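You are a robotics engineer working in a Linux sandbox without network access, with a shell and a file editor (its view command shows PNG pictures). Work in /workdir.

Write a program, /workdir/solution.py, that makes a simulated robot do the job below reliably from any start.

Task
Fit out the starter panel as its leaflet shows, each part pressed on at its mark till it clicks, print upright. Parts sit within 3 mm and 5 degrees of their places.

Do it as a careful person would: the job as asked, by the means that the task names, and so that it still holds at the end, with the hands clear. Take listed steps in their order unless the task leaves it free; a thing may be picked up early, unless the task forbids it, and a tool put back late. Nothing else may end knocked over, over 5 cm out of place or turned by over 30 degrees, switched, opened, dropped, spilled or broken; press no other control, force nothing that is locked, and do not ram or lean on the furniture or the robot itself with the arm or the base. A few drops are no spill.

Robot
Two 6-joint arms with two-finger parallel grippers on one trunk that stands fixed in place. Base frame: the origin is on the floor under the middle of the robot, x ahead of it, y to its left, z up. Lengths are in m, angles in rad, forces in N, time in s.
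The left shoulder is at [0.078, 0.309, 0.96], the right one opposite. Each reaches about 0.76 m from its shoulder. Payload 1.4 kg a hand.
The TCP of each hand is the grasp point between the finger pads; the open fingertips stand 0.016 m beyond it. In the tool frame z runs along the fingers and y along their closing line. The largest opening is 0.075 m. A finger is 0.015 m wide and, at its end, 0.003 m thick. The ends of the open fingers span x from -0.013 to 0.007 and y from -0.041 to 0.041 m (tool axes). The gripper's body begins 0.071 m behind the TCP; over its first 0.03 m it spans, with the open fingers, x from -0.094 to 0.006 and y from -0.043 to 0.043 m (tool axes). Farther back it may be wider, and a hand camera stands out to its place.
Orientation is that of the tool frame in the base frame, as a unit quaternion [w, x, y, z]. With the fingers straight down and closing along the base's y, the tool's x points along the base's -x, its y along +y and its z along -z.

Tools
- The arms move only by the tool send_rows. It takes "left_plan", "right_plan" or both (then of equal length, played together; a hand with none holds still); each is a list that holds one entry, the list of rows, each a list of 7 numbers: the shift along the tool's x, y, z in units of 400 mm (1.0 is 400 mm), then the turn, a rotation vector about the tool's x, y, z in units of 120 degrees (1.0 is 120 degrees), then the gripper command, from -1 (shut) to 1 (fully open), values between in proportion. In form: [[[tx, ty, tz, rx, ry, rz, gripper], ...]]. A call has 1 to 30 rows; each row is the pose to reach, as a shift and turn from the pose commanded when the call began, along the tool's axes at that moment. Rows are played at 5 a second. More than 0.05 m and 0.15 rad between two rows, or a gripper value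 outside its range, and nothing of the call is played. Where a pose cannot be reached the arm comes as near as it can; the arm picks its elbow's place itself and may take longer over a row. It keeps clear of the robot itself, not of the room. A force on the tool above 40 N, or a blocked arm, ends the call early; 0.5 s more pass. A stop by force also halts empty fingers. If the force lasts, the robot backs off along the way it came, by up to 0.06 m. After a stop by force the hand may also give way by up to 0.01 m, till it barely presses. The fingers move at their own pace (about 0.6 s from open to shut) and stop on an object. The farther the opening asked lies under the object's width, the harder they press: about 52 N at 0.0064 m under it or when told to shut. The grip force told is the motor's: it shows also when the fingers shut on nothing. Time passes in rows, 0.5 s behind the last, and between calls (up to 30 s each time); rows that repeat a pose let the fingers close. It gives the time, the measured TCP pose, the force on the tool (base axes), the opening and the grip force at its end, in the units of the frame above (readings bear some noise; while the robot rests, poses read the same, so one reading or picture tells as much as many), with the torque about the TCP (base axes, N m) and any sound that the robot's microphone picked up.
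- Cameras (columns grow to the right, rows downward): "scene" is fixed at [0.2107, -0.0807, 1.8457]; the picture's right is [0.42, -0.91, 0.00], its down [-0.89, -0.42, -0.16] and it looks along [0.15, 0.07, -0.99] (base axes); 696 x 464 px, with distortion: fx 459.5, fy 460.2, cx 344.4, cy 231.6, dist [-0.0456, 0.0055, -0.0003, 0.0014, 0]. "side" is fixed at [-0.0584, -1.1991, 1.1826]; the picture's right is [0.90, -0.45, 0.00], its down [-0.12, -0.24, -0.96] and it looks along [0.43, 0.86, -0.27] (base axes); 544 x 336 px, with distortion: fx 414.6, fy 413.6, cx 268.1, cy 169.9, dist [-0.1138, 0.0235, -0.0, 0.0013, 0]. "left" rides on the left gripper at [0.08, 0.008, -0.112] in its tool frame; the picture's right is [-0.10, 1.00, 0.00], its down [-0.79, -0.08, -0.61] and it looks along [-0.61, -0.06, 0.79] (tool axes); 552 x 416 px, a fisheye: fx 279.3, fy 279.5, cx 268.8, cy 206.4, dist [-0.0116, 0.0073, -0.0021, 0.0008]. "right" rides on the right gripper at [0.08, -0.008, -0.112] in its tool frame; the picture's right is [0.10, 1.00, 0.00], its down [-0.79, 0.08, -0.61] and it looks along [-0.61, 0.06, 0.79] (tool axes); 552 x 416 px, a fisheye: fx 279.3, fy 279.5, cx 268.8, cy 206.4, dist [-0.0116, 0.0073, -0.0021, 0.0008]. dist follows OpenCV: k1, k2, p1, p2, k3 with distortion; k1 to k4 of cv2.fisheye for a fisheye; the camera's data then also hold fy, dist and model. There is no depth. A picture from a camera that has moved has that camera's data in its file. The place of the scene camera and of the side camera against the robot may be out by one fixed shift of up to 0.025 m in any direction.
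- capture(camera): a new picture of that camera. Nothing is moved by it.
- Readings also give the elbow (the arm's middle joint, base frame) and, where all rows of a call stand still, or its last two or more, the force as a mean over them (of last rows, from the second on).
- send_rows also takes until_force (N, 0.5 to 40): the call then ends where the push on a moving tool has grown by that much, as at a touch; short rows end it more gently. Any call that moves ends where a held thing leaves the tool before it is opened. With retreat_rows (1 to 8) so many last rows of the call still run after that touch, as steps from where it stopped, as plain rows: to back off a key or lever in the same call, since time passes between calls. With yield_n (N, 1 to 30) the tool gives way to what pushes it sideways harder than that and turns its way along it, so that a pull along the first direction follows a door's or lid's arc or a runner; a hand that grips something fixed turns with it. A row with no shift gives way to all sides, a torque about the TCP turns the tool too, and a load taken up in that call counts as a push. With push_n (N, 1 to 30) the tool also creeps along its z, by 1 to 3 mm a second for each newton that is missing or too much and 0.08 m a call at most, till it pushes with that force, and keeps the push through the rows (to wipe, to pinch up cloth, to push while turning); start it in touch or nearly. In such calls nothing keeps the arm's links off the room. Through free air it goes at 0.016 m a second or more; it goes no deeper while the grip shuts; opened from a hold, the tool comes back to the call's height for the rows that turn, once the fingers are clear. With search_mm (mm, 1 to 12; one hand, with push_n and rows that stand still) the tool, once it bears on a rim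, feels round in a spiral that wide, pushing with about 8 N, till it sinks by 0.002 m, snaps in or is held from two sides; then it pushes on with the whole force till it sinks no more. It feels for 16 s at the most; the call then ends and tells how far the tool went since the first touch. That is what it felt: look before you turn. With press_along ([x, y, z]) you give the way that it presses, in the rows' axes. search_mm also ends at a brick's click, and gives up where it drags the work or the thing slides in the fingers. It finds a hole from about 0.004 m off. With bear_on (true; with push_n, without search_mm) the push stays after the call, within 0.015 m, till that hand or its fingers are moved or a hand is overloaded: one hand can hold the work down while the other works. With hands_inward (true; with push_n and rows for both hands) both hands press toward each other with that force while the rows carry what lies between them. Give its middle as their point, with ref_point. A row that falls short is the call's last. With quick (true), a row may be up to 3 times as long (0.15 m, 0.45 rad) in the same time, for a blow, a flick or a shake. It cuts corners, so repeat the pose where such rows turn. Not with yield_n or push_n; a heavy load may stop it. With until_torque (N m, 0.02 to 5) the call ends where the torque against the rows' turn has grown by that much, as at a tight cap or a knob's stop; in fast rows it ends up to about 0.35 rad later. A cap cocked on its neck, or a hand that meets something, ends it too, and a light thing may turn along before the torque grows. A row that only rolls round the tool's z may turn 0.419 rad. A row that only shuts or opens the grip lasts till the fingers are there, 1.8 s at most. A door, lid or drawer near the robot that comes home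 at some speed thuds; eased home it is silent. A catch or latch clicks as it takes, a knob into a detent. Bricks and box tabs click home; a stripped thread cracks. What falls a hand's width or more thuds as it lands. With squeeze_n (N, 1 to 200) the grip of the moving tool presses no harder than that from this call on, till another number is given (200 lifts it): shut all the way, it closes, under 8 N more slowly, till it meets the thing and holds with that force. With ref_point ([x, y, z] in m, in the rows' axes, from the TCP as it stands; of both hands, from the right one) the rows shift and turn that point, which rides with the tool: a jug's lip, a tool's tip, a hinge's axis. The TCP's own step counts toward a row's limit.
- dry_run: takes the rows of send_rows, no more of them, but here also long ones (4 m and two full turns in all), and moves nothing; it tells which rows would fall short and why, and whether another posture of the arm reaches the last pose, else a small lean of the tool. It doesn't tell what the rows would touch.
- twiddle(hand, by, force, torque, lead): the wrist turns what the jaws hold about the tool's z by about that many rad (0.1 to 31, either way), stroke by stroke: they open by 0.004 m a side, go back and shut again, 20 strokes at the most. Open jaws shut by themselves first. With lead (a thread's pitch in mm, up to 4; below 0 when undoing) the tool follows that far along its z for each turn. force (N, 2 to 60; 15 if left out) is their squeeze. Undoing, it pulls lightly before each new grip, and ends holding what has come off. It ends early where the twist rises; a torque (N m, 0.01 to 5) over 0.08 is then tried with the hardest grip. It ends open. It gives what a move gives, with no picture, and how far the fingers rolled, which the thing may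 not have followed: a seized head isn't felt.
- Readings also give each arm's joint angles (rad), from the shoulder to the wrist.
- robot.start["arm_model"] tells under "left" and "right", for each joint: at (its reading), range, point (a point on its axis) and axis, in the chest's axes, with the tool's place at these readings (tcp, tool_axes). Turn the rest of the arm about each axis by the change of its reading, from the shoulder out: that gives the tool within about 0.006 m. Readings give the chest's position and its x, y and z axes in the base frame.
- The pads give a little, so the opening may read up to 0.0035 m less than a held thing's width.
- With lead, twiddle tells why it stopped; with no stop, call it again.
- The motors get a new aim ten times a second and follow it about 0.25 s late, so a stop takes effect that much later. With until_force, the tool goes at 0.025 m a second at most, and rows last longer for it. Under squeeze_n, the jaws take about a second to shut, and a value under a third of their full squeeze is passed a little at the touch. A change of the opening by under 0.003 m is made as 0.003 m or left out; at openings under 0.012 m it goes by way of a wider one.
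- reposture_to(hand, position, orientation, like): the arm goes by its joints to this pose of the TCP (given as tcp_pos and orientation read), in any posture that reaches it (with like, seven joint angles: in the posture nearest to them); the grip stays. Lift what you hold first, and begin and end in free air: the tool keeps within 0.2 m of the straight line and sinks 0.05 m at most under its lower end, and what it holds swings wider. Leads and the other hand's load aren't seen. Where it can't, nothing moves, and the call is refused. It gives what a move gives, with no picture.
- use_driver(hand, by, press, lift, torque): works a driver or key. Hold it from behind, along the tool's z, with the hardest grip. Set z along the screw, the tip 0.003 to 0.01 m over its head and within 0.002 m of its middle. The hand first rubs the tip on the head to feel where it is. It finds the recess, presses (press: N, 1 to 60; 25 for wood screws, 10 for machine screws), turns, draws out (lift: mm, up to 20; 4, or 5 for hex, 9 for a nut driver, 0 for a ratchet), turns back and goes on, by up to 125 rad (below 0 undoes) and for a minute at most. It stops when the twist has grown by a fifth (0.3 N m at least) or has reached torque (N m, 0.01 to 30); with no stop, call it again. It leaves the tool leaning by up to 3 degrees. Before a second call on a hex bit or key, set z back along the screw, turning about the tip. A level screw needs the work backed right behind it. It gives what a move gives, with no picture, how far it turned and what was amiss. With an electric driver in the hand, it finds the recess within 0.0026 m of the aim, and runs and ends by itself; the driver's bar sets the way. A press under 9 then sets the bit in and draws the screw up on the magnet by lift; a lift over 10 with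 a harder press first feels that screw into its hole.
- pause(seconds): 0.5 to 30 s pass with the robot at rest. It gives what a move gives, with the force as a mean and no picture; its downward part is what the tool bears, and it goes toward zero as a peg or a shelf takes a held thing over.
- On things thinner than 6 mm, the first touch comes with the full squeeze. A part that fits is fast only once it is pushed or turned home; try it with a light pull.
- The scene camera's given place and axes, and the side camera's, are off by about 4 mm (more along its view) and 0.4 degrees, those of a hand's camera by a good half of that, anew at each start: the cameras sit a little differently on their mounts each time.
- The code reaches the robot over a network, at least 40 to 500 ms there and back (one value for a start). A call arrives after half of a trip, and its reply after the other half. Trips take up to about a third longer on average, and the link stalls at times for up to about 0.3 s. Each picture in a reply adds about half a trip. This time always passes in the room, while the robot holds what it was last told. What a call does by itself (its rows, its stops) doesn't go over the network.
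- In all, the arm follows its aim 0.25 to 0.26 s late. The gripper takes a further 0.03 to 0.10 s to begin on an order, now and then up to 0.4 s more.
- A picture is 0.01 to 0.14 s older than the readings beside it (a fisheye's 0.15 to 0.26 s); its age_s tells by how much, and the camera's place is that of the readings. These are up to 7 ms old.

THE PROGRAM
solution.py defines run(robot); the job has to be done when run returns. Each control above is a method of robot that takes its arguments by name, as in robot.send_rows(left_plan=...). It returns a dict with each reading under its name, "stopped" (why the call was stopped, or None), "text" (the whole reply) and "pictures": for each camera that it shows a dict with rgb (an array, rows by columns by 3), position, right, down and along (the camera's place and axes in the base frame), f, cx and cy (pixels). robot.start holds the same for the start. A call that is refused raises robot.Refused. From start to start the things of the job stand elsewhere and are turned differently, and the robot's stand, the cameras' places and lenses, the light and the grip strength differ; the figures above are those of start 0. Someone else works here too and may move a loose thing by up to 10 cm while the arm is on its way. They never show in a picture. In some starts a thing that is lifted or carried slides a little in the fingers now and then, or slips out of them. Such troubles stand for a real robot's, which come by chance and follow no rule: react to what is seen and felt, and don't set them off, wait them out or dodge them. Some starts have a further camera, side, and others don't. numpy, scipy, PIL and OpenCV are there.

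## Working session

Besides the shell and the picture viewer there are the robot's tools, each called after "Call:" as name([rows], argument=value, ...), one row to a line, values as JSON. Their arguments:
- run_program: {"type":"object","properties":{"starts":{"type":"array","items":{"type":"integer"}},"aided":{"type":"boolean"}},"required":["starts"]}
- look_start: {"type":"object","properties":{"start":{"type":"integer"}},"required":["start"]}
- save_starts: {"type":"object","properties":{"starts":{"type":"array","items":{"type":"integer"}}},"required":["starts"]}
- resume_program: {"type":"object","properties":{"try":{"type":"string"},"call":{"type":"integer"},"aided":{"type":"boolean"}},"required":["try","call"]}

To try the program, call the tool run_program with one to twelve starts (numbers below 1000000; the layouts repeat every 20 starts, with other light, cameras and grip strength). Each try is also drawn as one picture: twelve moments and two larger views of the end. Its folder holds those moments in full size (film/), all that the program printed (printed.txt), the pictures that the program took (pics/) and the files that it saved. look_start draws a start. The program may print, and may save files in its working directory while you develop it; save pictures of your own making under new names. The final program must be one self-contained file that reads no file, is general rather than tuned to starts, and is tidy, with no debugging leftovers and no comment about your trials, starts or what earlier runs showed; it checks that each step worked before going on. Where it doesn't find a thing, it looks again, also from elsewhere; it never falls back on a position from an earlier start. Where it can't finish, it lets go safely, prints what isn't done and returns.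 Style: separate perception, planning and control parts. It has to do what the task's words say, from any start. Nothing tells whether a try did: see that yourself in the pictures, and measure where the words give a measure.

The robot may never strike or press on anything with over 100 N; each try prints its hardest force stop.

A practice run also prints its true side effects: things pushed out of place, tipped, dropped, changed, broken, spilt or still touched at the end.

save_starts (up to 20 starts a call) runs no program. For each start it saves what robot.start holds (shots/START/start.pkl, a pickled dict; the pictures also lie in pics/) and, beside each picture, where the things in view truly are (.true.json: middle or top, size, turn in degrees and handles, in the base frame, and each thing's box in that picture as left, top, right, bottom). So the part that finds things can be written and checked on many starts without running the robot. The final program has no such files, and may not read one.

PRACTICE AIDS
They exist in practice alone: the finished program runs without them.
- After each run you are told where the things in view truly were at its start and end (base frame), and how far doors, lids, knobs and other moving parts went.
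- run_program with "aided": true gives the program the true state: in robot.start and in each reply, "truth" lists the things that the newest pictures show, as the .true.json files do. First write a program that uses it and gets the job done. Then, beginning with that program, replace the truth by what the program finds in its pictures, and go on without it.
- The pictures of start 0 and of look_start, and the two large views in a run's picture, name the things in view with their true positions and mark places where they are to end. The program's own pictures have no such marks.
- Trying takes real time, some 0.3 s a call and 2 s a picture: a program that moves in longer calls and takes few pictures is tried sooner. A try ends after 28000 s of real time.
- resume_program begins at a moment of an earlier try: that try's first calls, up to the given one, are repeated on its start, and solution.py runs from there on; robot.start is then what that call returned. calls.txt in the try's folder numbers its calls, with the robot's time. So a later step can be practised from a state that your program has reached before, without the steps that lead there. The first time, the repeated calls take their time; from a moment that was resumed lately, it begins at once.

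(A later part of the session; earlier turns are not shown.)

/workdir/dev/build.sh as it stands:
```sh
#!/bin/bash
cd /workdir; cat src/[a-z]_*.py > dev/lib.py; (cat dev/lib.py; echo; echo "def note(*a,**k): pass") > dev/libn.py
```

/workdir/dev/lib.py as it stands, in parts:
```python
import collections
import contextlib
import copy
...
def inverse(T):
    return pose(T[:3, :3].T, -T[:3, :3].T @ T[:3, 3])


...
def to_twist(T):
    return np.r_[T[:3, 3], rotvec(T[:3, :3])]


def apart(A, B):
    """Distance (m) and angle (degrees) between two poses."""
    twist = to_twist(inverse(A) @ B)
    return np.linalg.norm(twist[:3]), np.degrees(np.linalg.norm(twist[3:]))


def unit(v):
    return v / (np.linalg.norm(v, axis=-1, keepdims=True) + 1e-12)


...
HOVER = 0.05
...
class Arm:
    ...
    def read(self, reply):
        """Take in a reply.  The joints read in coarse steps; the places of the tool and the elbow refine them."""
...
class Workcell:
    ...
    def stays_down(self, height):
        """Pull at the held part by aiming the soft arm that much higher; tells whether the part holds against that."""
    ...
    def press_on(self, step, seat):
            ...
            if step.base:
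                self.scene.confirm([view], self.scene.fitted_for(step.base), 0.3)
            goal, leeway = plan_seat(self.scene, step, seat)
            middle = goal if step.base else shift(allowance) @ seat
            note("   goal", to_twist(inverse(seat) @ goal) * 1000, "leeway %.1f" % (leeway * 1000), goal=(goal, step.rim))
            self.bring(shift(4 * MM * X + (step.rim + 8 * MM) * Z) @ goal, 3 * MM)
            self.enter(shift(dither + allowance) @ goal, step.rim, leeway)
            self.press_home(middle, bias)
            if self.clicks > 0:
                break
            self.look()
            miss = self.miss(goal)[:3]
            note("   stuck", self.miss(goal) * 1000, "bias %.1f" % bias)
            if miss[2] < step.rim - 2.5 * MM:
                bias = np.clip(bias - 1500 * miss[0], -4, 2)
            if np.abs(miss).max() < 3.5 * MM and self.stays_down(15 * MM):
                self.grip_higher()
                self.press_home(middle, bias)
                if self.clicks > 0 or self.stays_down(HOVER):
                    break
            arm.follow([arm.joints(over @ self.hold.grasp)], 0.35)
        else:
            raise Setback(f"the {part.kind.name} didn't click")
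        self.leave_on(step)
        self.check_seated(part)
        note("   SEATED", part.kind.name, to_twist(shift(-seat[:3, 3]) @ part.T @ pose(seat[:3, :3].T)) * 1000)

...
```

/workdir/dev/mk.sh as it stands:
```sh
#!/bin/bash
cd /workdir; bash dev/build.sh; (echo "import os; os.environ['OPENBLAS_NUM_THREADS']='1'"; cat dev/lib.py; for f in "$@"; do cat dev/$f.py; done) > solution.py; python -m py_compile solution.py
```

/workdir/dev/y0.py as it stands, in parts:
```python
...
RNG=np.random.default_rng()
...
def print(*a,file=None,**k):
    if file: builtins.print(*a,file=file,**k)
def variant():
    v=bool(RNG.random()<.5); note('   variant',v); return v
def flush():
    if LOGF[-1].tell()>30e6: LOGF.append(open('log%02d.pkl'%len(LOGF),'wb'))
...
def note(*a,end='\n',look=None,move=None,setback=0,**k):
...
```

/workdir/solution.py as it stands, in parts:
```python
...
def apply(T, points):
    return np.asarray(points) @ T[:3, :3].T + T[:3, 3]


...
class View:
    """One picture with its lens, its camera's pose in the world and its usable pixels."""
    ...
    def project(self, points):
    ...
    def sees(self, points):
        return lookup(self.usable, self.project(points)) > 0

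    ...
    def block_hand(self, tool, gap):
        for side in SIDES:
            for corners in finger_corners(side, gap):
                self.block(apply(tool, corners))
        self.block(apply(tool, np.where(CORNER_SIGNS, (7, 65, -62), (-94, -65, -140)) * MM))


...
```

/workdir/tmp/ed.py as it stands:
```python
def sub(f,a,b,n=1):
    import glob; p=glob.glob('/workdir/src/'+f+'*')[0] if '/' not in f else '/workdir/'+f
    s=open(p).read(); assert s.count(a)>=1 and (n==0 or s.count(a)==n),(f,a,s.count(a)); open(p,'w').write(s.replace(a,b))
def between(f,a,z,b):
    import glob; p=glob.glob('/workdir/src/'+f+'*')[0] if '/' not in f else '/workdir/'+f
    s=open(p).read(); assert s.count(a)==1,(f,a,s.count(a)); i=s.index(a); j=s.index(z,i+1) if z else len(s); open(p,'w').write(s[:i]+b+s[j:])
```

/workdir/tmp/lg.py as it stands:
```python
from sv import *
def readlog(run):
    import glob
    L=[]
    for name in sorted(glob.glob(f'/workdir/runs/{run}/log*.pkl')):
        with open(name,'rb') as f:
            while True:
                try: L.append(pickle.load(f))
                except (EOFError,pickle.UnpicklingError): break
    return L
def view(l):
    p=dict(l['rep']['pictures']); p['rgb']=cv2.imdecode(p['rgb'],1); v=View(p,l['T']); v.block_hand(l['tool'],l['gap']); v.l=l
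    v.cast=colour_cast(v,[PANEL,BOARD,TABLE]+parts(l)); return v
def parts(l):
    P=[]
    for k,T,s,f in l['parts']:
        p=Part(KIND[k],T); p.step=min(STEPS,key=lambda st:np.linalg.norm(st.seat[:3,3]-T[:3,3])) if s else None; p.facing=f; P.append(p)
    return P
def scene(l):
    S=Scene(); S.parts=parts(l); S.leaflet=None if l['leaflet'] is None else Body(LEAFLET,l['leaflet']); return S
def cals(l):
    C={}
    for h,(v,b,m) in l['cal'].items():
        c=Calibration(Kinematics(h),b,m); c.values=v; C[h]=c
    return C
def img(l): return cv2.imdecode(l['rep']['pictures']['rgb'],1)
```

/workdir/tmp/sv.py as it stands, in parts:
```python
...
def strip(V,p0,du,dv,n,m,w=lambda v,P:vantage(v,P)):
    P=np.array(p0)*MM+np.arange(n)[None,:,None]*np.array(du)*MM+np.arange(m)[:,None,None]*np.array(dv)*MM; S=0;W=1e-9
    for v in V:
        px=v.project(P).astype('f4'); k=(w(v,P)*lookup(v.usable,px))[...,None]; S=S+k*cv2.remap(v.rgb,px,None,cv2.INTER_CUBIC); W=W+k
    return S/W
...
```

View /workdir/tmp/a.png

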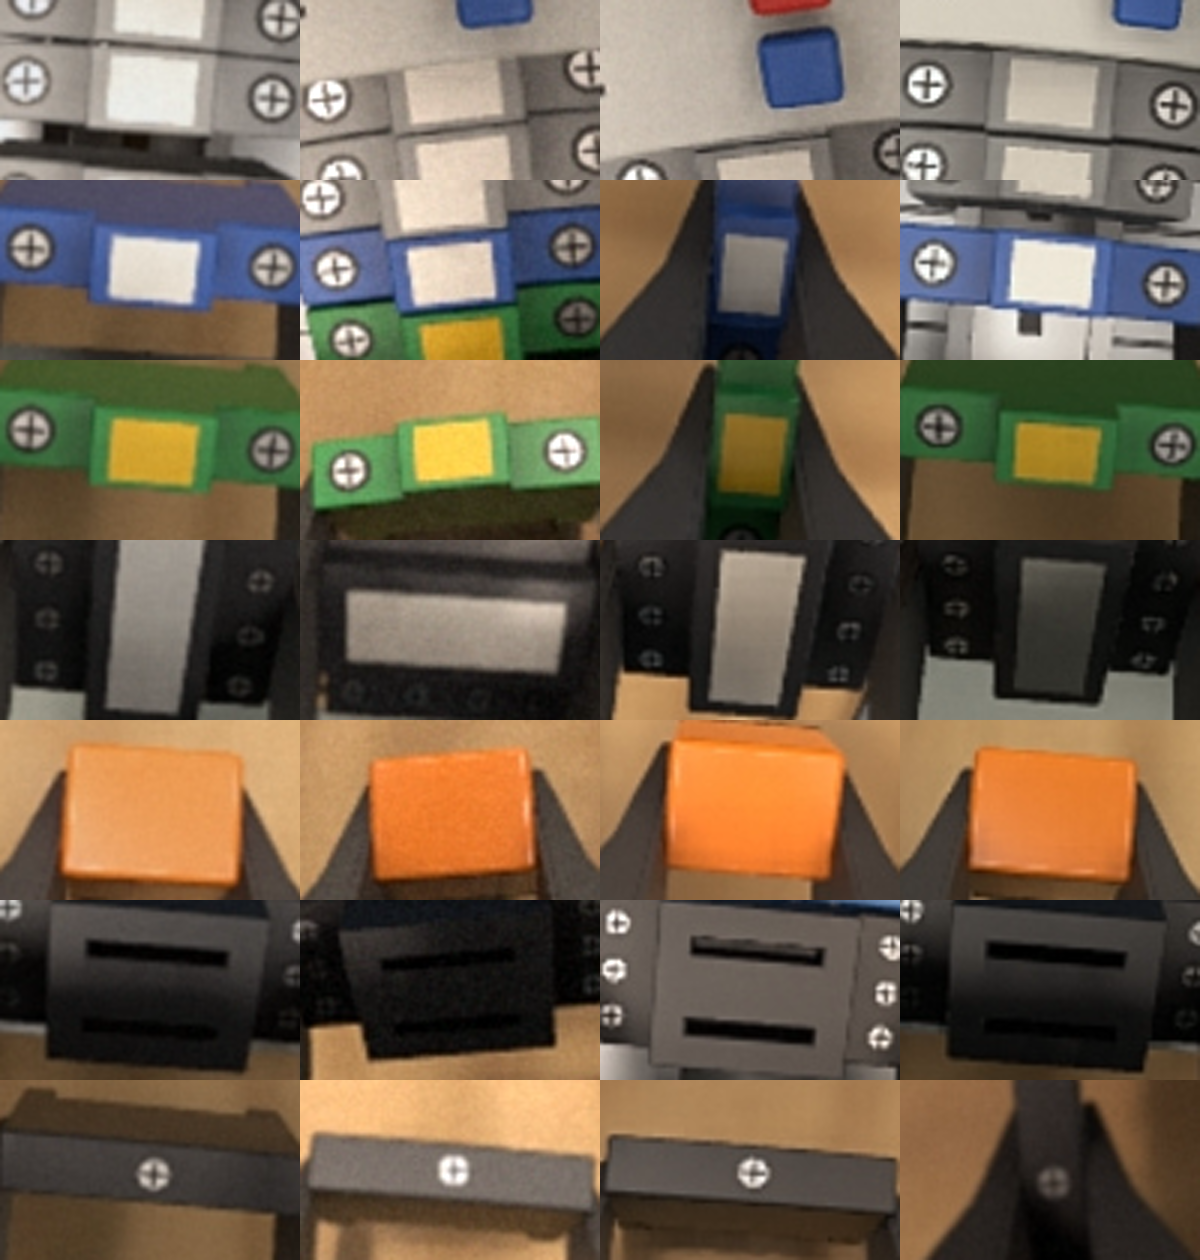

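```bash
cd /workdir && cat src/e_vision.py src/f_calibration.py
```

```text
# =============================================================================
# Perception: pictures, and fitting the models' edges to them
# =============================================================================

class View:
    """One picture with its lens, its camera's pose in the world and its usable pixels."""

    def __init__(self, picture, T):
        self.rgb = np.asarray(picture["rgb"], np.float32)
        self.T = T
        self.fisheye = picture.get("model") == "fisheye"
        self.focal = np.array([picture["f"], picture.get("fy", picture["f"])])
        self.centre = np.array([picture["cx"], picture["cy"]])
        self.dist = np.array(picture.get("dist", np.zeros(5)), float)
        self.usable = np.zeros(self.rgb.shape[:2], np.uint8)
        self.usable[2:-2, 2:-2] = 1
        if self.fisheye:
            rows, columns = np.indices(self.usable.shape)
            self.usable[np.hypot(columns - self.centre[0], rows - self.centre[1]) > 0.97 * self.focal[0]] = 0

    @property
    def eye(self):
        return self.T[:3, 3]

    def project(self, points):
        x, y, z = np.moveaxis((points - self.eye) @ self.T[:3, :3], -1, 0)
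        k = self.dist
        if self.fisheye:
            r = np.hypot(x, y) + 1e-12
            t = np.minimum(np.arctan2(r, z), 1.6)
            s = t * t
            scale = t * (1 + s * (k[0] + s * (k[1] + s * (k[2] + s * k[3])))) / r
            u, v = x * scale, y * scale
        else:
            z = np.maximum(z, 0.5 * np.hypot(x, y) + 1e-9)
            x, y = x / z, y / z
            s = x * x + y * y
            scale = 1 + s * (k[0] + s * (k[1] + s * k[4]))
            u = x * scale + 2 * k[2] * x * y + k[3] * (s + 2 * x * x)
            v = y * scale + k[2] * (s + 2 * y * y) + 2 * k[3] * x * y
        return np.stack([u, v], -1) * self.focal + self.centre

    def rays(self, pixels):
        K = np.array([[self.focal[0], 0, self.centre[0]], [0, self.focal[1], self.centre[1]], [0, 0, 1]])
        undistort = cv2.fisheye.undistortPoints if self.fisheye else cv2.undistortPoints
        flat = undistort(np.array(pixels, float).reshape(-1, 1, 2), K, self.dist)[:, 0]
        return unit(np.c_[flat, np.ones(len(flat))]) @ self.T[:3, :3].T

    def sees(self, points):
        return lookup(self.usable, self.project(points)) > 0

    def block(self, corners, margin=2):
        """Rule out the pixels that a convex solid with these corners covers."""
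        share = np.linspace(0, 1, 7)[:, None, None, None]
        pixels = self.project((corners[:, None] * share + corners[None] * (1 - share)).reshape(-1, 3))
        hull = cv2.convexHull(pixels.round().astype(np.int32))
        cv2.fillConvexPoly(self.usable, hull, 0)
        cv2.polylines(self.usable, [hull], True, 0, 2 * margin)

    def block_hand(self, tool, gap):
        for side in SIDES:
            for corners in finger_corners(side, gap):
                self.block(apply(tool, corners))
        self.block(apply(tool, np.where(CORNER_SIGNS, (7, 65, -62), (-94, -65, -140)) * MM))


def lookup(image, pixels):
    """Nearest-pixel values; places beyond the picture read its border."""
    columns = np.clip(pixels[..., 0] + 0.5, 0, image.shape[1] - 1).astype(int)
    rows = np.clip(pixels[..., 1] + 0.5, 0, image.shape[0] - 1).astype(int)
    return image[rows, columns]


class Outline:
    """The edge samples of some bodies that one view shows, and the contrast due at each."""

    STEP = 0.5

    def __init__(self, view, bodies, others):
        self.view = view
        points = np.vstack([apply(b.T, b.shape.edge_points) for b in bodies])
        tangents = np.vstack([b.shape.edge_tangents @ b.T[:3, :3].T for b in bodies])
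        printed = np.concatenate([b.shape.edge_printed for b in bodies])
        everything = list(bodies) + list(others)
        reach = np.linalg.norm(points - view.eye, axis=1)
        rays = (points - view.eye) / reach[:, None]
        across = np.cross(rays, tangents)
        length = np.linalg.norm(across, axis=1)
        keep = np.flatnonzero(view.sees(points) & (length > 0.25))
        keep = keep[cast(everything, view.eye, rays[keep], True)[0] > reach[keep] - 1.2 * MM]
        self.points, self.tangents, self.printed = points[keep], tangents[keep], printed[keep]
        aside = unit(across[keep]) * 1.3 / view.focal[0]
        (_, before, _), (_, after, _) = (cast(everything, view.eye, unit(rays[keep] + s * aside)) for s in (-1, 1))
        known = (np.minimum(before, after) >= 0) & (np.maximum(before, after) != PAINT["unknown"])
        contrast = np.log((PAINT_RGB[after] + 15) / (PAINT_RGB[before] + 15)) * known[:, None]
        brightness = contrast.mean(1)
        hue = contrast - brightness[:, None]
        self.brighter = np.sign(brightness) * (np.abs(brightness) > 0.75)
        self.hue = unit(hue) * (np.linalg.norm(hue, axis=1, keepdims=True) > 0.2)
        self.weight = length[keep] * np.where((before != after) | self.printed, 1.0, 0.5)

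    def measure(self, G, frame, reach):
        """With the bodies moved by G: how each sample shifts across its edge (pixels) for a twist
        about `frame`, and the edge strength (0 to 1) in steps across it, up to `reach` pixels."""
        view = self.view
        points, tangents = apply(G, self.points), self.tangents @ G[:3, :3].T
        across = unit(np.cross(points - view.eye, tangents))
        pixels, ahead, beside = view.project(np.array([points, points + 1e-4 * tangents, points + 1e-4 * across]))
        along = unit(ahead - pixels)
        normal = along[:, ::-1] * (1, -1)
        gain = ((beside - pixels) * normal).sum(1, keepdims=True) / 1e-4
        normal = normal * np.sign(gain)
        push = (np.abs(gain) * across) @ frame[:3, :3]
        jacobian = np.c_[push, np.cross(apply(inverse(frame), points), push)]

        offsets = np.arange(-reach - 3, reach + 3.01, self.STEP)
        grid = pixels[:, None] + normal[:, None] * offsets[:, None]
        profile = sum(cv2.remap(view.rgb, (grid + k * along[:, None]).astype(np.float32), None, cv2.INTER_LINEAR)
                      for k in (-1.2, 0, 1.2)) / 3
        taps = np.arange(-4, 5)
        kernel = taps * np.exp(-taps ** 2 / 5.0)
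        slope = cv2.filter2D(profile, -1, (kernel / (kernel @ taps) / self.STEP)[None])
        slope /= cv2.blur(profile, (25, 1), borderType=cv2.BORDER_REPLICATE) + 15
        brightness = slope.mean(2)
        wrong_way = brightness * self.brighter[:, None] < 0
        strength = np.abs(brightness) * np.where(wrong_way, 0.15, 1.0)
        hue_change = np.einsum("nkc,nc->nk", slope, self.hue)
        strength = np.maximum(strength * np.where(self.hue.any(1), 0.5, 1.0)[:, None] + 1.2 * hue_change, 0)
        if self.printed.any():
            level = cv2.GaussianBlur(profile[self.printed].mean(2), (5, 1), 1.0) + 15
            rims = np.roll(level, 4, 1), np.roll(level, -4, 1)
            strength[self.printed] = np.maximum((rims[0] + rims[1] - np.abs(rims[0] - rims[1]) / 2) / 2 / level - 1, 0)
        strength = strength * lookup(view.usable, grid)
        return jacobian, (strength / (strength + 0.06))[:, 6:-6]

    @classmethod
    def peaks(cls, strength, spread):
        """Offset and height of the most likely edge along each profile."""
        offsets = (np.arange(strength.shape[1]) - strength.shape[1] // 2)[1:-1] * cls.STEP
        left, middle, right = strength[:, :-2], strength[:, 1:-1], strength[:, 2:]
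        crest = (middle >= left) & (middle > right)
        best = (middle ** 2 * crest * np.exp(-0.5 * (offsets / spread) ** 2)).argmax(1)
        left, middle, right, crest = (a[np.arange(len(best)), best] for a in (left, middle, right, crest))
        fraction = np.clip(0.5 * (left - right) / (left - 2 * middle + right - 1e-9), -1, 1)
        return offsets[best] + cls.STEP * fraction, middle * crest


class Fit:
    """Moves bodies as one till their edges lie on those in the views.

    `doubt` is how far they may be out, as the deviations or the covariance of a twist about `frame`.
    Afterwards G is the motion in the world, `match` the share of the edges that were found and
    `information` what the edges tell about the twist."""

    def __init__(self, views, bodies, others, frame, doubt):
        self.frame = frame
        self.root = np.diag(doubt) if np.ndim(doubt) == 1 else np.linalg.cholesky(doubt)
        self.prior = np.linalg.inv(self.root @ self.root.T)
        self.twist, self.information = np.zeros(6), np.zeros((6, 6))
        self.match, self.weight = 0.0, np.zeros(0)
        for searching in (True, False):
            moved = [Body(b.shape, self.G @ b.T) for b in bodies]
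            self.traced_at = self.G
            self.outlines = [o for o in (Outline(v, moved, others) for v in views) if len(o.points) > 5]
            if not self.outlines:
                return
            self.weight = np.concatenate([o.weight for o in self.outlines])
            if searching:
                self._search()
            for spread in (3.0, 2.0) if searching else (1.5, 1.0):
                self._refine(spread)

    @property
    def G(self):
        return self.frame @ from_twist(self.twist) @ inverse(self.frame)

    @property
    def covariance(self):
        return np.linalg.inv(self.information + self.prior)

    def _measure(self, reach):
        results = [o.measure(self.G @ inverse(self.traced_at), self.frame, reach) for o in self.outlines]
        return np.vstack([r[0] for r in results]), np.vstack([r[1] for r in results])

    def _search(self):
        """Random search over the whole range of doubt, so that nearby wrong edges don't trap the fit."""
        doubt = np.percentile(np.linalg.norm(self._measure(1)[0] @ self.root, axis=1), 80)
        if doubt < 1:
            return
        reach = int(min(2.5 * doubt + 2, 36))
        jacobian, strength = self._measure(reach)
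        pick = slice(None, None, len(jacobian) // 300 + 1)
        jacobian, strength, weight = jacobian[pick] @ self.root, strength[pick], self.weight[pick]
        random = np.random.default_rng(0)
        best = np.zeros((1, 6))
        for scale in (1.0, 0.5, 0.25, 0.12):
            blur = max(0.6, 0.3 * scale * min(doubt, 12)) / Outline.STEP
            soft = cv2.dilate(strength.astype(np.float32) ** 2, np.ones((1, 2 * int(blur / 2) + 1)))
            soft = cv2.GaussianBlur(soft, (6 * int(blur) + 1, 1), blur)
            soft[:, [0, -1]] = 0
            trials = np.vstack([best, best[random.integers(len(best), size=500)] + scale * random.normal(size=(500, 6))])
            index = np.clip((trials @ jacobian.T + reach) / Outline.STEP + 0.5, 0, soft.shape[1] - 1).astype(int)
            score = soft[np.arange(len(soft)), index] @ weight / weight.sum() - 0.003 * (trials ** 2).sum(1)
            best = trials[np.argsort(-score)[:10]]
        self.twist = self.root @ best[0]

    def _refine(self, spread):
        jacobian, strength = self._measure(int(2 * spread + 1))
        offsets, height = Outline.peaks(strength, spread)
        trust = self.weight * np.clip((height - 0.12) / 0.3, 0, 1)
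        noise = 0.4 ** 2 * max(3.0, trust.sum() / 60)
        step = np.zeros(6)
        for _ in range(4):
            weight = trust / (1 + ((offsets - jacobian @ step) / (0.6 * spread)) ** 2) ** 2 / noise
            self.information = jacobian.T @ (weight[:, None] * jacobian)
            step = self.covariance @ (jacobian.T @ (weight * offsets) - self.prior @ self.twist)
        self.twist = to_twist(from_twist(step) @ from_twist(self.twist))
        self.match = trust @ np.exp(-0.5 * ((offsets - jacobian @ step) / 0.7) ** 2) / self.weight.sum()


# =============================================================================
# Perception: where the panel is, and where the arms truly are
# =============================================================================

def camera_pose(picture):
    return pose(turn(rotvec(np.c_[picture["right"], picture["down"], picture["along"]])), picture["position"])


def contrast_maps(rgb, usable, cell):
    """Local contrast in brightness and in warmth of colour, for a map with cells of this size."""
    level = np.log(rgb.astype(np.float32) + 15)
    usable = usable.astype(np.float32)
    maps = []
    for values, reach in ((0.6 * level.mean(2), 0.02), (level[..., 0] - level[..., 2], 0.05)):
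        mean = cv2.GaussianBlur(values * usable, (0, 0), reach / cell)
        mean /= cv2.GaussianBlur(usable, (0, 0), reach / cell) + 1e-6
        maps.append(np.clip(values - mean, -0.3, 0.3) * usable)
    return np.dstack(maps)


def search_panel(view, reach, heights, yaws, cell):
    """The pose at which the panel on its board matches a view best, by the pattern seen from above."""
    def grid(half):
        return np.dstack(np.meshgrid(np.arange(-half, half + 1), np.arange(-half, half + 1), [0])) * cell

    half, slack = int(0.42 / cell), int(reach / cell)
    eye = 100 * Z
    paints = cast([PANEL, BOARD, TABLE], eye, unit(grid(half).reshape(-1, 3) - eye))[1]
    pattern = PAINT_RGB[paints].reshape(2 * half + 1, -1, 3)
    pattern = contrast_maps(pattern, np.ones(pattern.shape[:2]), cell)
    best = (0.0, pose())
    for height in heights:
        pixels = view.project(grid(half + slack) + height * Z).astype(np.float32)
        usable = lookup(view.usable, pixels)
        seen = contrast_maps(cv2.remap(cv2.blur(view.rgb, (3, 3)), pixels, None, cv2.INTER_LINEAR), usable, cell)
        for yaw in yaws:
            turned = cv2.warpAffine(pattern, cv2.getRotationMatrix2D((half, half), -float(yaw), 1), pattern.shape[:2])
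            _, score, _, place = cv2.minMaxLoc(cv2.matchTemplate(seen, turned, cv2.TM_CCORR) / (turned ** 2).sum())
            if score > best[0]:
                best = (score, pose(about(Z, yaw), (*(np.array(place) - slack) * cell, height)))
    return best[1]


def find_fingertips(views, mount):
    """Where the open fingers' tips are in the camera's frame: they are dark in all of the views."""
    view = views[0]
    silhouette = np.percentile([v.rgb.max(2) for v in views], 85, axis=0)
    pixels = []
    for tip in Calibration.FINGERTIPS:
        u, v = view.project(apply(view.T @ inverse(mount), tip)).round().astype(int)
        window = cv2.resize(silhouette[v - 20:v + 20, u - 20:u + 20], None, fx=4, fy=4)
        _, labels = cv2.connectedComponents((window < np.percentile(window, [3, 70]).mean()).astype(np.uint8))
        rows, columns = np.nonzero(labels == np.bincount(labels[-1], minlength=2)[1:].argmax() + 1)
        end = rows < rows.min() + 16
        pixels.append((np.array([columns[end].mean(), rows[end].mean()]) - 81.5) / 4 + (u, v))
    to_tool = mount[:3, :3] @ view.T[:3, :3].T
    rays = view.rays(pixels) @ to_tool.T
    rays /= rays[:, 2:]
    tips = mount[:3, 3] + rays * np.ptp(Calibration.FINGERTIPS[:, 1]) / np.ptp(rays[:, 1])
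    if np.abs(tips - Calibration.FINGERTIPS).max() < 9 * MM:
        return apply(inverse(mount), tips)
    return None


class Calibration:
    """Learns from sightings of the panel how an arm's joint readings place its hand in the world.

    The unknowns, six of each: the robot's place, the joints' zeros, the camera's seat on the hand, the
    joints' sag under weight and their play."""

    USUAL = np.r_[np.zeros(18), 0.0007, 0.0007, 0.0005, 0.01, 0.009, 0.01, 0.0018, 0.0005, 0.0005, 0.0018, 0.0018, 0.0015]
    SIGMA = np.r_[0.02, 0.02, 0.02, 0.005, 0.008, 0.02, 0.015, 0.012, 0.012, 0.04, 0.03, 0.045, [0.003] * 3, [0.005] * 3,
                  1e-4, 4e-4, 6e-4, 0.004, 0.004, 0.004, [0.001] * 6]
    NOISE = np.diag([0.6 * MM] * 3 + [0.003] * 3) ** 2
    FINGERTIPS = np.array([(5, -39, 15.5), (5, 39, 15.5)]) * MM

    def __init__(self, kinematics, base, mount):
        self.kinematics, self.first_base, self.first_mount = kinematics, base, mount
        self.base, self.mount = base, mount
        self.values, self.covariance = self.prior = self.USUAL, np.diag(self.SIGMA ** 2)
        self.sightings, self.fingertips = [], None

    def _loads(self, q, drift, pressing=0):
        torques = self.kinematics.weight_torques(q) - pressing
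        resting = np.tanh(torques / 0.08)
        return torques, resting - (1 - np.abs(resting)) * drift

    def true_angles(self, q, drift=0, pressing=0):
        """`drift` tells for each joint (-1 to 1) which way it last moved, `pressing` its torque on what the hand touches."""
        torques, play = self._loads(q, drift, pressing)
        return q + self.values[6:12] + self.values[18:24] * torques + self.values[24:] * play

    def tool(self, q, drift=0, pressing=0):
        return self.base @ self.kinematics.forward(self.true_angles(q, drift, pressing))

    def jacobian(self, q, point):
        """As the kinematics', in the world's axes."""
        return np.kron(np.eye(2), self.base[:3, :3]) @ self.kinematics.jacobian(self.true_angles(q), point)

    def joints(self, T):
        """The readings at which the tool has these poses in the world."""
        q = self.kinematics.backward(inverse(self.base) @ T)
        return 2 * q - self.true_angles(q)

    def _sensitivity(self, q, drift):
        """Camera poses for a batch of readings, and their twists (own axes) for a change of each unknown."""
        cameras = self.tool(q, drift) @ self.mount
        to_camera = np.zeros((len(q), 6, 6))
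        to_camera[:, :3, :3] = to_camera[:, 3:, 3:] = np.swapaxes(cameras[:, :3, :3], 1, 2)
        by_base = np.tile(np.eye(6), (len(q), 1, 1))
        by_mount = by_base.copy()
        by_base[:, :3, 3:] = np.cross(cameras[:, None, :3, 3], np.eye(3))
        by_joint = to_camera @ self.jacobian(q, self.mount[:3, 3])
        torques, play = self._loads(q, drift)
        return cameras, np.concatenate(
            [to_camera @ by_base, by_joint, by_mount, by_joint * torques[:, None], by_joint * play[:, None]], 2)

    def doubt(self, q):
        """Covariance of the camera's pose at these readings, as a twist in its own axes."""
        slopes = self._sensitivity(q[None], 0)[1][0]
        return slopes @ self.covariance @ slopes.T + self.NOISE

    def learn(self, q, drift, camera, information):
        """Take in one measured camera pose, with what the picture told about it."""
        self.sightings.append((q, drift, camera, np.linalg.solve(np.eye(6) + information @ self.NOISE, information)))
        self.solve()

    def loosen(self, distance):
        """Allow for the board, which lies loose, having shifted by about that far since the last sighting."""
        leeway = np.r_[distance, distance, 0, 0, 0, 3 * distance, [0.0007] * 6, np.zeros(18)]
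        self.values, self.covariance = self.prior = self.values, self.covariance + np.diag(leeway ** 2)
        self.sightings, self.fingertips = [], None

    def relocate(self, base):
        """Start anew from this rough place of the robot in the world."""
        self.first_base, self.base = inverse(from_twist(self.values[:6])) @ base, base
        self.loosen(6 * MM)

    def solve(self):
        usual, firmness = self.prior[0], np.linalg.inv(self.prior[1])
        q, drift, seen, weights = (np.array(column) for column in zip(*self.sightings))
        for round_ in range(4):
            cameras, slopes = self._sensitivity(q, drift)
            errors = np.linalg.inv(cameras) @ seen
            errors = np.c_[errors[:, :3, 3], rotvec(errors[:, :3, :3])]
            misfit = np.einsum("ni,nij,nj->n", errors, weights, errors) * (round_ > 0)
            weighted = np.swapaxes(slopes, 1, 2) @ (weights / (1 + misfit / 12)[:, None, None])
            normal = (weighted @ slopes).sum(0) + firmness
            pull = np.einsum("nij,nj->i", weighted, errors) - firmness @ (self.values - usual)
            if self.fingertips is not None:
                for tip, due in zip(self.fingertips, apply(inverse(self.mount), self.FINGERTIPS)):
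                    slope = np.c_[np.eye(3), np.cross(tip, np.eye(3))] / (0.5 * MM)
                    normal[12:18, 12:18] += slope.T @ slope
                    pull[12:18] += slope.T @ (due - tip) / (0.5 * MM)
            self.covariance = np.linalg.inv(normal)
            self.values = self.values + self.covariance @ pull
            self.base = from_twist(self.values[:6]) @ self.first_base
            self.mount = self.first_mount @ from_twist(self.values[12:18])
```

```bash
cd /workdir && sed -n 1,234p src/g_finding.py; head -5 runs/022_start76/calls.txt | cut -c1-200; ls runs/022_start76; grep -c snap runs/022_start76/calls.txt
```

```text
# =============================================================================
# Perception: finding the loose parts
# =============================================================================

def tone(rgb):
    """Brightness, warmth and greenness, on a logarithmic scale."""
    return np.log(rgb + np.float32(15)) @ np.float32([[1 / 3, 1, -0.5], [1 / 3, 0, 1], [1 / 3, -1, -0.5]])


def likeness(tones, paints):
    """How well (0 to 1) tones pass for these paints, in light or shade."""
    due = tone(PAINT_RGB[paints]).astype(np.float32)
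    error = tones - due
    leeway = 0.16 + 0.27 * np.hypot(due[..., 1] - 0.22, 1.7 * due[..., 2])
    return np.exp(-0.5 * ((error[..., 0] / 0.42) ** 2 + (error[..., 1] ** 2 + 3 * error[..., 2] ** 2) / leeway ** 2))


def colour_cast(view, bodies):
    """What the light and the camera add to a view's tones, judged by the board and the table round it."""
    pixels = np.argwhere(view.usable[::12, ::12])[:, ::-1] * 12
    rays = view.rays(pixels)
    depth, paints, _ = cast(bodies, view.eye, rays)
    near = BOARD.distance(view.eye + np.minimum(depth, 9)[:, None] * rays) < 0.05
    keep = near & np.isin(paints, [PAINT["wood"], PAINT["table"]])
    if keep.sum() < 10:
        return np.zeros(3, np.float32)
    return np.median(tone(lookup(view.rgb, pixels[keep])) - tone(PAINT_RGB[paints[keep]]), 0).astype(np.float32)


def vantage(view, points):
    """How good a view is of these points: near, and from above."""
    offsets = view.eye - points
    return np.maximum(offsets[..., 2], 0) ** 4 / (offsets ** 2).sum(-1) ** 3


def overhang(points):
    """How far points lie beyond the board's edges, along x and along y."""
    return (np.abs(points - BOARD.middle) - BOARD.shape.size / 2)[..., :2]


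def ground_height(points):
    """The height of the board or the table under points, rounded off at the board's edge."""
    return np.interp(overhang(points).max(-1), (-0.005, 0.045), (BOARD_Z, TABLE_Z))


class Sweep:
    """The level edges and the tones that several views agree on, at each point of a block over the ground."""

    CELL, BORDER, DIRECTIONS = 3 * MM, 34, 12

    def __init__(self, views, low, high, taken, height=0.085):
        x, y = (np.arange(a, b, self.CELL) for a, b in zip(low[:2], high[:2]))
        self.ground = np.dstack(np.meshgrid(x, y, [0.0]))
        self.ground[..., 2] = ground_height(self.ground)
        self.layers = np.zeros((int(height / self.CELL) + 1, len(y), len(x), 6), np.float32)
        for view in views:
            self._add(view)
        self.layers[..., :5] /= self.layers[..., 5:] + 0.3
        self.maps, self.taken = {}, taken

    def _add(self, view):
        left, top, width, height = cv2.boundingRect(((vantage(view, self.ground) > 1.5) & view.sees(self.ground)).astype(np.uint8))
        if min(width, height) < 8:
            return
        window = np.s_[top:top + height, left:left + width]
        tones = tone(view.rgb) - view.cast
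        usable = cv2.erode(view.usable, np.ones((5, 5)))
        for index, layer in enumerate(self.layers):
            points = self.ground[window] + index * self.CELL * Z
            pixels = view.project(points).astype(np.float32)
            flat = cv2.remap(tones, cv2.resize(pixels, None, fx=2, fy=2), None, cv2.INTER_LINEAR)
            dx, dy = (cv2.Sobel(flat, -1, k, 1 - k, scale=0.25) for k in (1, 0))
            xx, yy, xy = (cv2.GaussianBlur(cv2.resize(product @ np.float32([1, 1, 2]), (width, height)), (3, 3), 0.55)
                          for product in (dx * dx, dy * dy, dx * dy))
            energy = xx + yy + 0.02
            values = np.dstack([(yy - xx) / energy, -2 * xy / energy, cv2.resize(flat, (width, height)), np.ones_like(xx)])
            layer[window] += values * (vantage(view, points) * lookup(usable, pixels))[..., None]

    def _map(self, level, feature):
        """How plainly (0 to 255) one level shows an edge in some direction or, for higher numbers, a paint."""
        if (level, feature) not in self.maps:
            layer = self.layers[min(level, len(self.layers) - 1)]
            if feature < self.DIRECTIONS:
                angle = 2 * np.pi * feature / self.DIRECTIONS
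                values = np.clip(layer[..., 0] * np.cos(angle) + layer[..., 1] * np.sin(angle), 0, 1)
            else:
                values = likeness(layer[..., 2:5] * (1 + 0.3 / (layer[..., 5:] + 1e-6)), feature - self.DIRECTIONS)
            self.maps[level, feature] = np.pad((255 * values).astype(np.uint8), self.BORDER)
        return self.maps[level, feature]

    def _mean(self, points, features):
        rows, columns = self.ground.shape[:2]
        total = np.zeros((rows, columns), np.uint16)
        cells = (points / self.CELL).round().astype(int) + (self.BORDER, self.BORDER, 0)
        for (x, y, level), feature in zip(cells.tolist(), features.tolist()):
            total += self._map(level, feature)[y:y + rows, x:x + columns]
        return total * np.float32(1 / 255 / len(points))

    @staticmethod
    def _top_view(body):
        """The edges (points, headings) and the faces (points, paints) that a body shows from above."""
        shape, R = body.shape, body.T[:3, :3]
        up = np.tile(R[2], (len(shape.edge_points), 1))
        tangents = shape.edge_tangents @ R.T
        free = [np.isinf(shape.cast(shape.edge_points + np.array([x, y, 5]) @ R * 0.2 * MM, up, True)[0])
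                for x in SIDES for y in SIDES]
        edges = np.flatnonzero(np.all(free, 0) & (np.abs(tangents[:, 2]) < 0.75))
        spots = np.random.default_rng(0).uniform(body.corners.min(0) + 2 * MM, body.corners.max(0) - 2 * MM, (80, 3))
        rays = unit(spots - 10 * Z)
        depth, paints, _ = cast([body], 10 * Z, rays)
        faces = np.flatnonzero((paints >= 0) & (paints != PAINT["unknown"]))[:24]
        edges = edges[::len(edges) // 56 + 1]
        return (apply(body.T, shape.edge_points[edges]), np.arctan2(tangents[edges, 1], tangents[edges, 0]),
                10 * Z + depth[faces, None] * rays[faces], paints[faces])

    def candidates(self, shape, attitude, count, lift=0.0):
        """The likeliest poses, with their scores, of a shape that rests in this attitude, at any heading."""
        body = Body(shape, pose(attitude, -attitude @ shape.middle))
        body.T[2, 3] += lift - body.corners[:, 2].min()
        edges, headings, faces, paints = self._top_view(body)
        yaws = np.linspace(0, 360, 4 * int(0.8 * np.hypot(*edges.T[:2]).max() / self.CELL + 2), endpoint=False)
        scores = []
        for yaw in yaws:
            R = about(Z, yaw)
            directions = ((headings + np.radians(yaw)) / np.pi * self.DIRECTIONS).round().astype(int) % self.DIRECTIONS
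            scores.append(self._mean(edges @ R.T, directions) * np.sqrt(self._mean(faces @ R.T, paints + self.DIRECTIONS)))
        free = room(self.ground[..., None, :] + body.middle, 0, self.taken) > min(shape.size.min() / 2, 0.012) - 2 * MM
        scores, found = np.array(scores) * free, []
        for _ in range(count):
            index, row, column = np.unravel_index(scores.argmax(), scores.shape)
            found.append((scores[index, row, column], pose(about(Z, yaws[index]), self.ground[row, column]) @ body.T))
            alike = np.abs((yaws - yaws[index] + 180) % 360 - 180) < 40
            scores[alike, max(row - 6, 0):row + 7, max(column - 6, 0):column + 7] = 0
        return found


def best_views(views, body, count):
    merit = [vantage(view, body.middle) * view.sees(body.corners).mean() ** 3 for view in views]
    return [views[index] for index in np.argsort(merit)[::-1][:count] if merit[index] > 0.15 * max(merit)]


def pixels_on(view, body, count):
    """A grid of about so many usable pixels, over the body's place in a view."""
    corners = view.project(body.corners)
    u, v = (np.linspace(a, b, int(count ** 0.5)) for a, b in zip(corners.min(0), corners.max(0)))
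    pixels = np.dstack(np.meshgrid(u, v)).reshape(-1, 2)
    return pixels[lookup(view.usable, pixels) > 0]


def paint_match(views, body, others):
    """How well (0 to 1) the views show a body's paints where they are due."""
    scores = [[0.0]]
    for view in views:
        pixels = pixels_on(view, body, 300)
        if len(pixels):
            _, paints, owner = cast([body] + others, view.eye, view.rays(pixels))
            mine = (owner == 0) & (paints != PAINT["unknown"])
            scores.append(likeness(tone(lookup(view.rgb, pixels[mine])) - view.cast, paints[mine]))
    return np.concatenate(scores).mean()


def facing_evidence(views, part, others):
    """Above zero where the views show the part as posed rather than turned half round."""
    evidence = 0.0
    for view in views:
        pixels = pixels_on(view, part, 9000)
        if len(pixels) < 100:
            continue
        rays = view.rays(pixels)
        posed, turned = (cast([Body(part.kind.printed, T)] + others, view.eye, rays)[1]
                         for T in (part.T, part.T @ HALF_TURN))
        differ = (posed != turned) & (np.minimum(posed, turned) >= 0)
        area = len(np.unique(pixels[differ].round(), axis=0))
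        if area < 20:
            continue
        seen = tone(cv2.remap(view.rgb, pixels[None, differ].astype(np.float32), None, cv2.INTER_LINEAR)[0]) - view.cast
        misfits = []
        for paints in (posed[differ], turned[differ]):
            error = seen - tone(PAINT_RGB[paints])
            misfits.append(error[:, 0].var() + (error[:, 1:] ** 2 @ (1, 3)).mean() + 0.01)
        evidence += np.log(misfits[1] / misfits[0]) * min(area / 150, 1)
    return evidence


def orient(views, part, others):
    """Turn a part's pose half round if that is how the views show it."""
    if not part.kind.symmetric:
        part.facing += facing_evidence(views, part, others)
        if part.facing < 0:
            part.T, part.facing = part.T @ HALF_TURN, -part.facing


def nearby(body, others, reach=0.1):
    return [other for other in others if other is not body and other.distance(body.middle) < body.shape.radius + reach]


def overlap(body, others):
    """How deep a body lies in the others; below zero, how far it is from them."""
    shape = body.shape
    points = apply(body.T, np.vstack([shape.edge_points, 0.7 * shape.edge_points + 0.3 * shape.middle, shape.corners]))
    return -min([other.distance(points).min() for other in nearby(body, others, 0.02)] + [0.02])


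def clash(part, other):
    """Whether a part can't be where it seems to be, because another body is there."""
    inside = np.abs(apply(inverse(other.T), part.middle) - other.shape.middle) < other.shape.size / 2 - 2 * MM
    return overlap(part, [other]) > 3.5 * MM or other.shape is COVER.shape and inside.all()


def rests(part, others):
    """The poses like a part's own in which it may be at rest, and whether each is level: on the board,
    on the table, leaning on the board's edge, or as it is if something else may prop it up."""
    shape = part.shape
    up = max(ATTITUDES, key=lambda attitude: attitude[2] @ part.T[2, :3])[2]
    top = apply(part.T, shape.middle + up * shape.size / 2)
    upright = turn(np.cross(part.T[:3, :3] @ up, Z))

    def stood(R, height):
        T = pose(R @ upright, top) @ shift(-top) @ part.T
        return shift((height - apply(T, shape.corners)[:, 2].min()) * Z) @ T

    def from_board(T):
        return BOARD.distance(apply(T, shape.edge_points)).min()

    beyond = overhang(part.middle)
    outward = np.eye(3)[beyond.argmax()] * np.sign(part.middle - BOARD.middle)
    on_board, on_table = stood(np.eye(3), BOARD_Z), stood(np.eye(3), TABLE_Z)
    found = [(on_board, True)] * int(beyond.max() < 7 * MM) + [(on_table, True)] * int(from_board(on_table) > -3 * MM)
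    if -7 * MM < beyond.max() < shape.radius:
        leans = [stood(about(np.cross(Z, outward), degrees), TABLE_Z) for degrees in range(28, 3, -2)]
        leaning = min(leans, key=lambda T: max(abs(from_board(T)), MM))
        found += [(leaning, False)] * int(from_board(leaning) < 4 * MM)
1 0.9 s reposture_to
2 4.1 s send_rows
3 5.2 s reposture_to
4 8.1 s send_rows
5 8.5 s capture
calls.txt
film
film.png
log00.pkl
log01.pkl
out.txt
pics
printed.txt
solution.py
0
```

```bash
cd /workdir && cat > tmp/x.py <<'EOF'
from ed import *
between('a_','def apart(A, B):','def unit(v)','')
sub('dev/y0.py','def variant():\n    v=bool(RNG.random()<.5); note(\'   variant\',v); return v\n','')
sub('dev/build.sh','cat src/[a-z]_*.py > dev/lib.py','cat src/[a-z]_*.py dev/extra.py > dev/lib.py')
open('/workdir/dev/extra.py','w').write('''

def apart(A, B):
    twist = to_twist(inverse(A) @ B)
    return np.linalg.norm(twist[:3]), np.degrees(np.linalg.norm(twist[3:]))
''')
sub('a_','import collections\n','''"""Fits out the starter panel as its leaflet shows.

Perception finds the panel, learns from it how far the arms' readings are out, and finds the parts by fitting box
models to the hand cameras' pictures.  Planning chooses a hand and a grasp for each part, and where to set it down
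first if it has to be stood up, turned or handed over.  Control steers the soft arms by sight, presses each part
on till it is heard to click, and looks again after anything that goes wrong.
"""

import collections
''')
sub('l_','''                if self.clicks > 0 or self.stays_down(HOVER):
                    break
''','''                if self.clicks > 0:
                    break
                if self.stays_down(HOVER):
                    print(f"The {part.kind.name} holds against a hard pull, though no click was heard.")
                    break
''')
EOF
cd tmp && python x.py; cd ..; cat > dev/final.py <<'EOF'
import ast,glob,re,py_compile
s=''.join(open(f).read() for f in sorted(glob.glob('/workdir/src/[a-z]_*.py')))
L=s.split('\n'); drop=set()
for n in ast.walk(ast.parse(s)):
    if isinstance(n,ast.Expr) and isinstance(n.value,ast.Call) and getattr(n.value.func,'id','')=='note': drop|=set(range(n.lineno-1,n.end_lineno))
drop|={i for i,l in enumerate(L) if l.strip()=='view.match = fit.match'}
s='\n'.join(l for i,l in enumerate(L) if i not in drop)
assert 'note(' not in s
open('/workdir/solution.py','w').write(s); t=ast.parse(s)
names=[n.id for n in ast.walk(t) if isinstance(n,ast.Name) and isinstance(n.ctx,ast.Load)]+[n.attr for n in ast.walk(t) if isinstance(n,ast.Attribute) and isinstance(n.ctx,ast.Load)]
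defs={n.name for n in ast.walk(t) if isinstance(n,(ast.FunctionDef,ast.ClassDef))}|{n.id for n in ast.walk(t) if isinstance(n,ast.Name) and isinstance(n.ctx,ast.Store)}|{n.attr for n in ast.walk(t) if isinstance(n,ast.Attribute) and isinstance(n.ctx,ast.Store)}
print('unused',sorted(defs-set(names)))
import builtins
args={a.arg for n in ast.walk(t) if isinstance(n,ast.arguments) for a in n.args+n.kwonlyargs+[x for x in (n.vararg,n.kwarg) if x]}|{n.name for n in ast.walk(t) if isinstance(n,ast.ExceptHandler)}|{(a.asname or a.name) for n in ast.walk(t) if isinstance(n,(ast.Import,ast.ImportFrom)) for a in n.names}
print('undefined',{n.id for n in ast.walk(t) if isinstance(n,ast.Name)}-defs-args-set(dir(builtins)))
for f in ast.walk(t):
    if isinstance(f,ast.FunctionDef):
        st={n.id for n in ast.walk(f) if isinstance(n,ast.Name) and isinstance(n.ctx,ast.Store)}|{a.arg for a in f.args.args}; ld={n.id for n in ast.walk(f) if isinstance(n,ast.Name) and isinstance(n.ctx,ast.Load)}
        if st-ld-{'_','self'}: print(' local unused',f.name,st-ld-{'_'})
print(len(s.split('\n')),'lines; longest',max(map(len,s.split('\n'))),'; >120:',sum(len(l)>120 for l in s.split('\n')))
EOF
python dev/final.py; grep -n "OPENBLAS\|setNumThreads" solution.py; python - <<'EOF'
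import numpy as np, os
print(os.environ.get('OPENBLAS_NUM_THREADS'), os.environ.get('OMP_NUM_THREADS'))
EOF
```

```text
unused ['_', 'run']
undefined set()
2413 lines; longest 141 ; >120: 37
None None
```

```bash
cd /workdir/tmp && cp ../solution.py ../old/final_023.py && bash ../dev/build.sh && cat > v2.py <<'EOF'
from lg import *
import glob
runs={}
for d in sorted(glob.glob('../runs/01[56]_*')+glob.glob('../runs/022_*')): r=os.path.basename(d); runs[int(r.split('start')[1])%20]=r
print(sorted(runs)); tiles=[]
for k in sorted(runs):
    L=readlog(runs[k]); T=[l for l in L if l.get('leaflet') is not None]
    if not T: print('no leaflet',k); continue
    T=T[0]['leaflet']; x,z=np.meshgrid(np.linspace(.105,.21,240),np.linspace(.105,0,240)); P=apply(T,np.dstack([x,0*x,z]))
    c=[]
    for l in L:
        if 'T' not in l or l['match']<.5: continue
        p=dict(l['rep']['pictures']); p['rgb']=np.zeros((416,552,3),'u1') if not c or True else None
        d=l['T'][:3,3]-P[120,120]; r=np.linalg.norm(d)
        if (-d/r)@l['T'][:3,2]>.65: c.append((-(d@T[:3,1])/r**3,l))
    for s,l in sorted(c,key=lambda e:-e[0]):
        p=dict(l['rep']['pictures']); p['rgb']=img(l); v=View(p,l['T']); v.block_hand(l['tool'],l['gap'])
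        if v.sees(P[::20,::20]).all() and l['load'] is None: break
    im=cv2.remap(p['rgb'],v.project(P).astype('f4'),None,cv2.INTER_CUBIC).astype(float); tiles.append((im/np.percentile(im,90,axis=(0,1))*235).clip(0,255).astype('u1')[...,::-1])
while len(tiles)%5: tiles.append(0*tiles[0])
cv2.imwrite('a.png',np.vstack([np.hstack(tiles[i:i+5]) for i in range(0,len(tiles),5)]))
EOF
python v2.py
```

```text
[0, 1, 2, 3, 4, 5, 6, 7, 8, 9, 10, 11, 12, 13, 14, 15, 16, 17, 18, 19]
```

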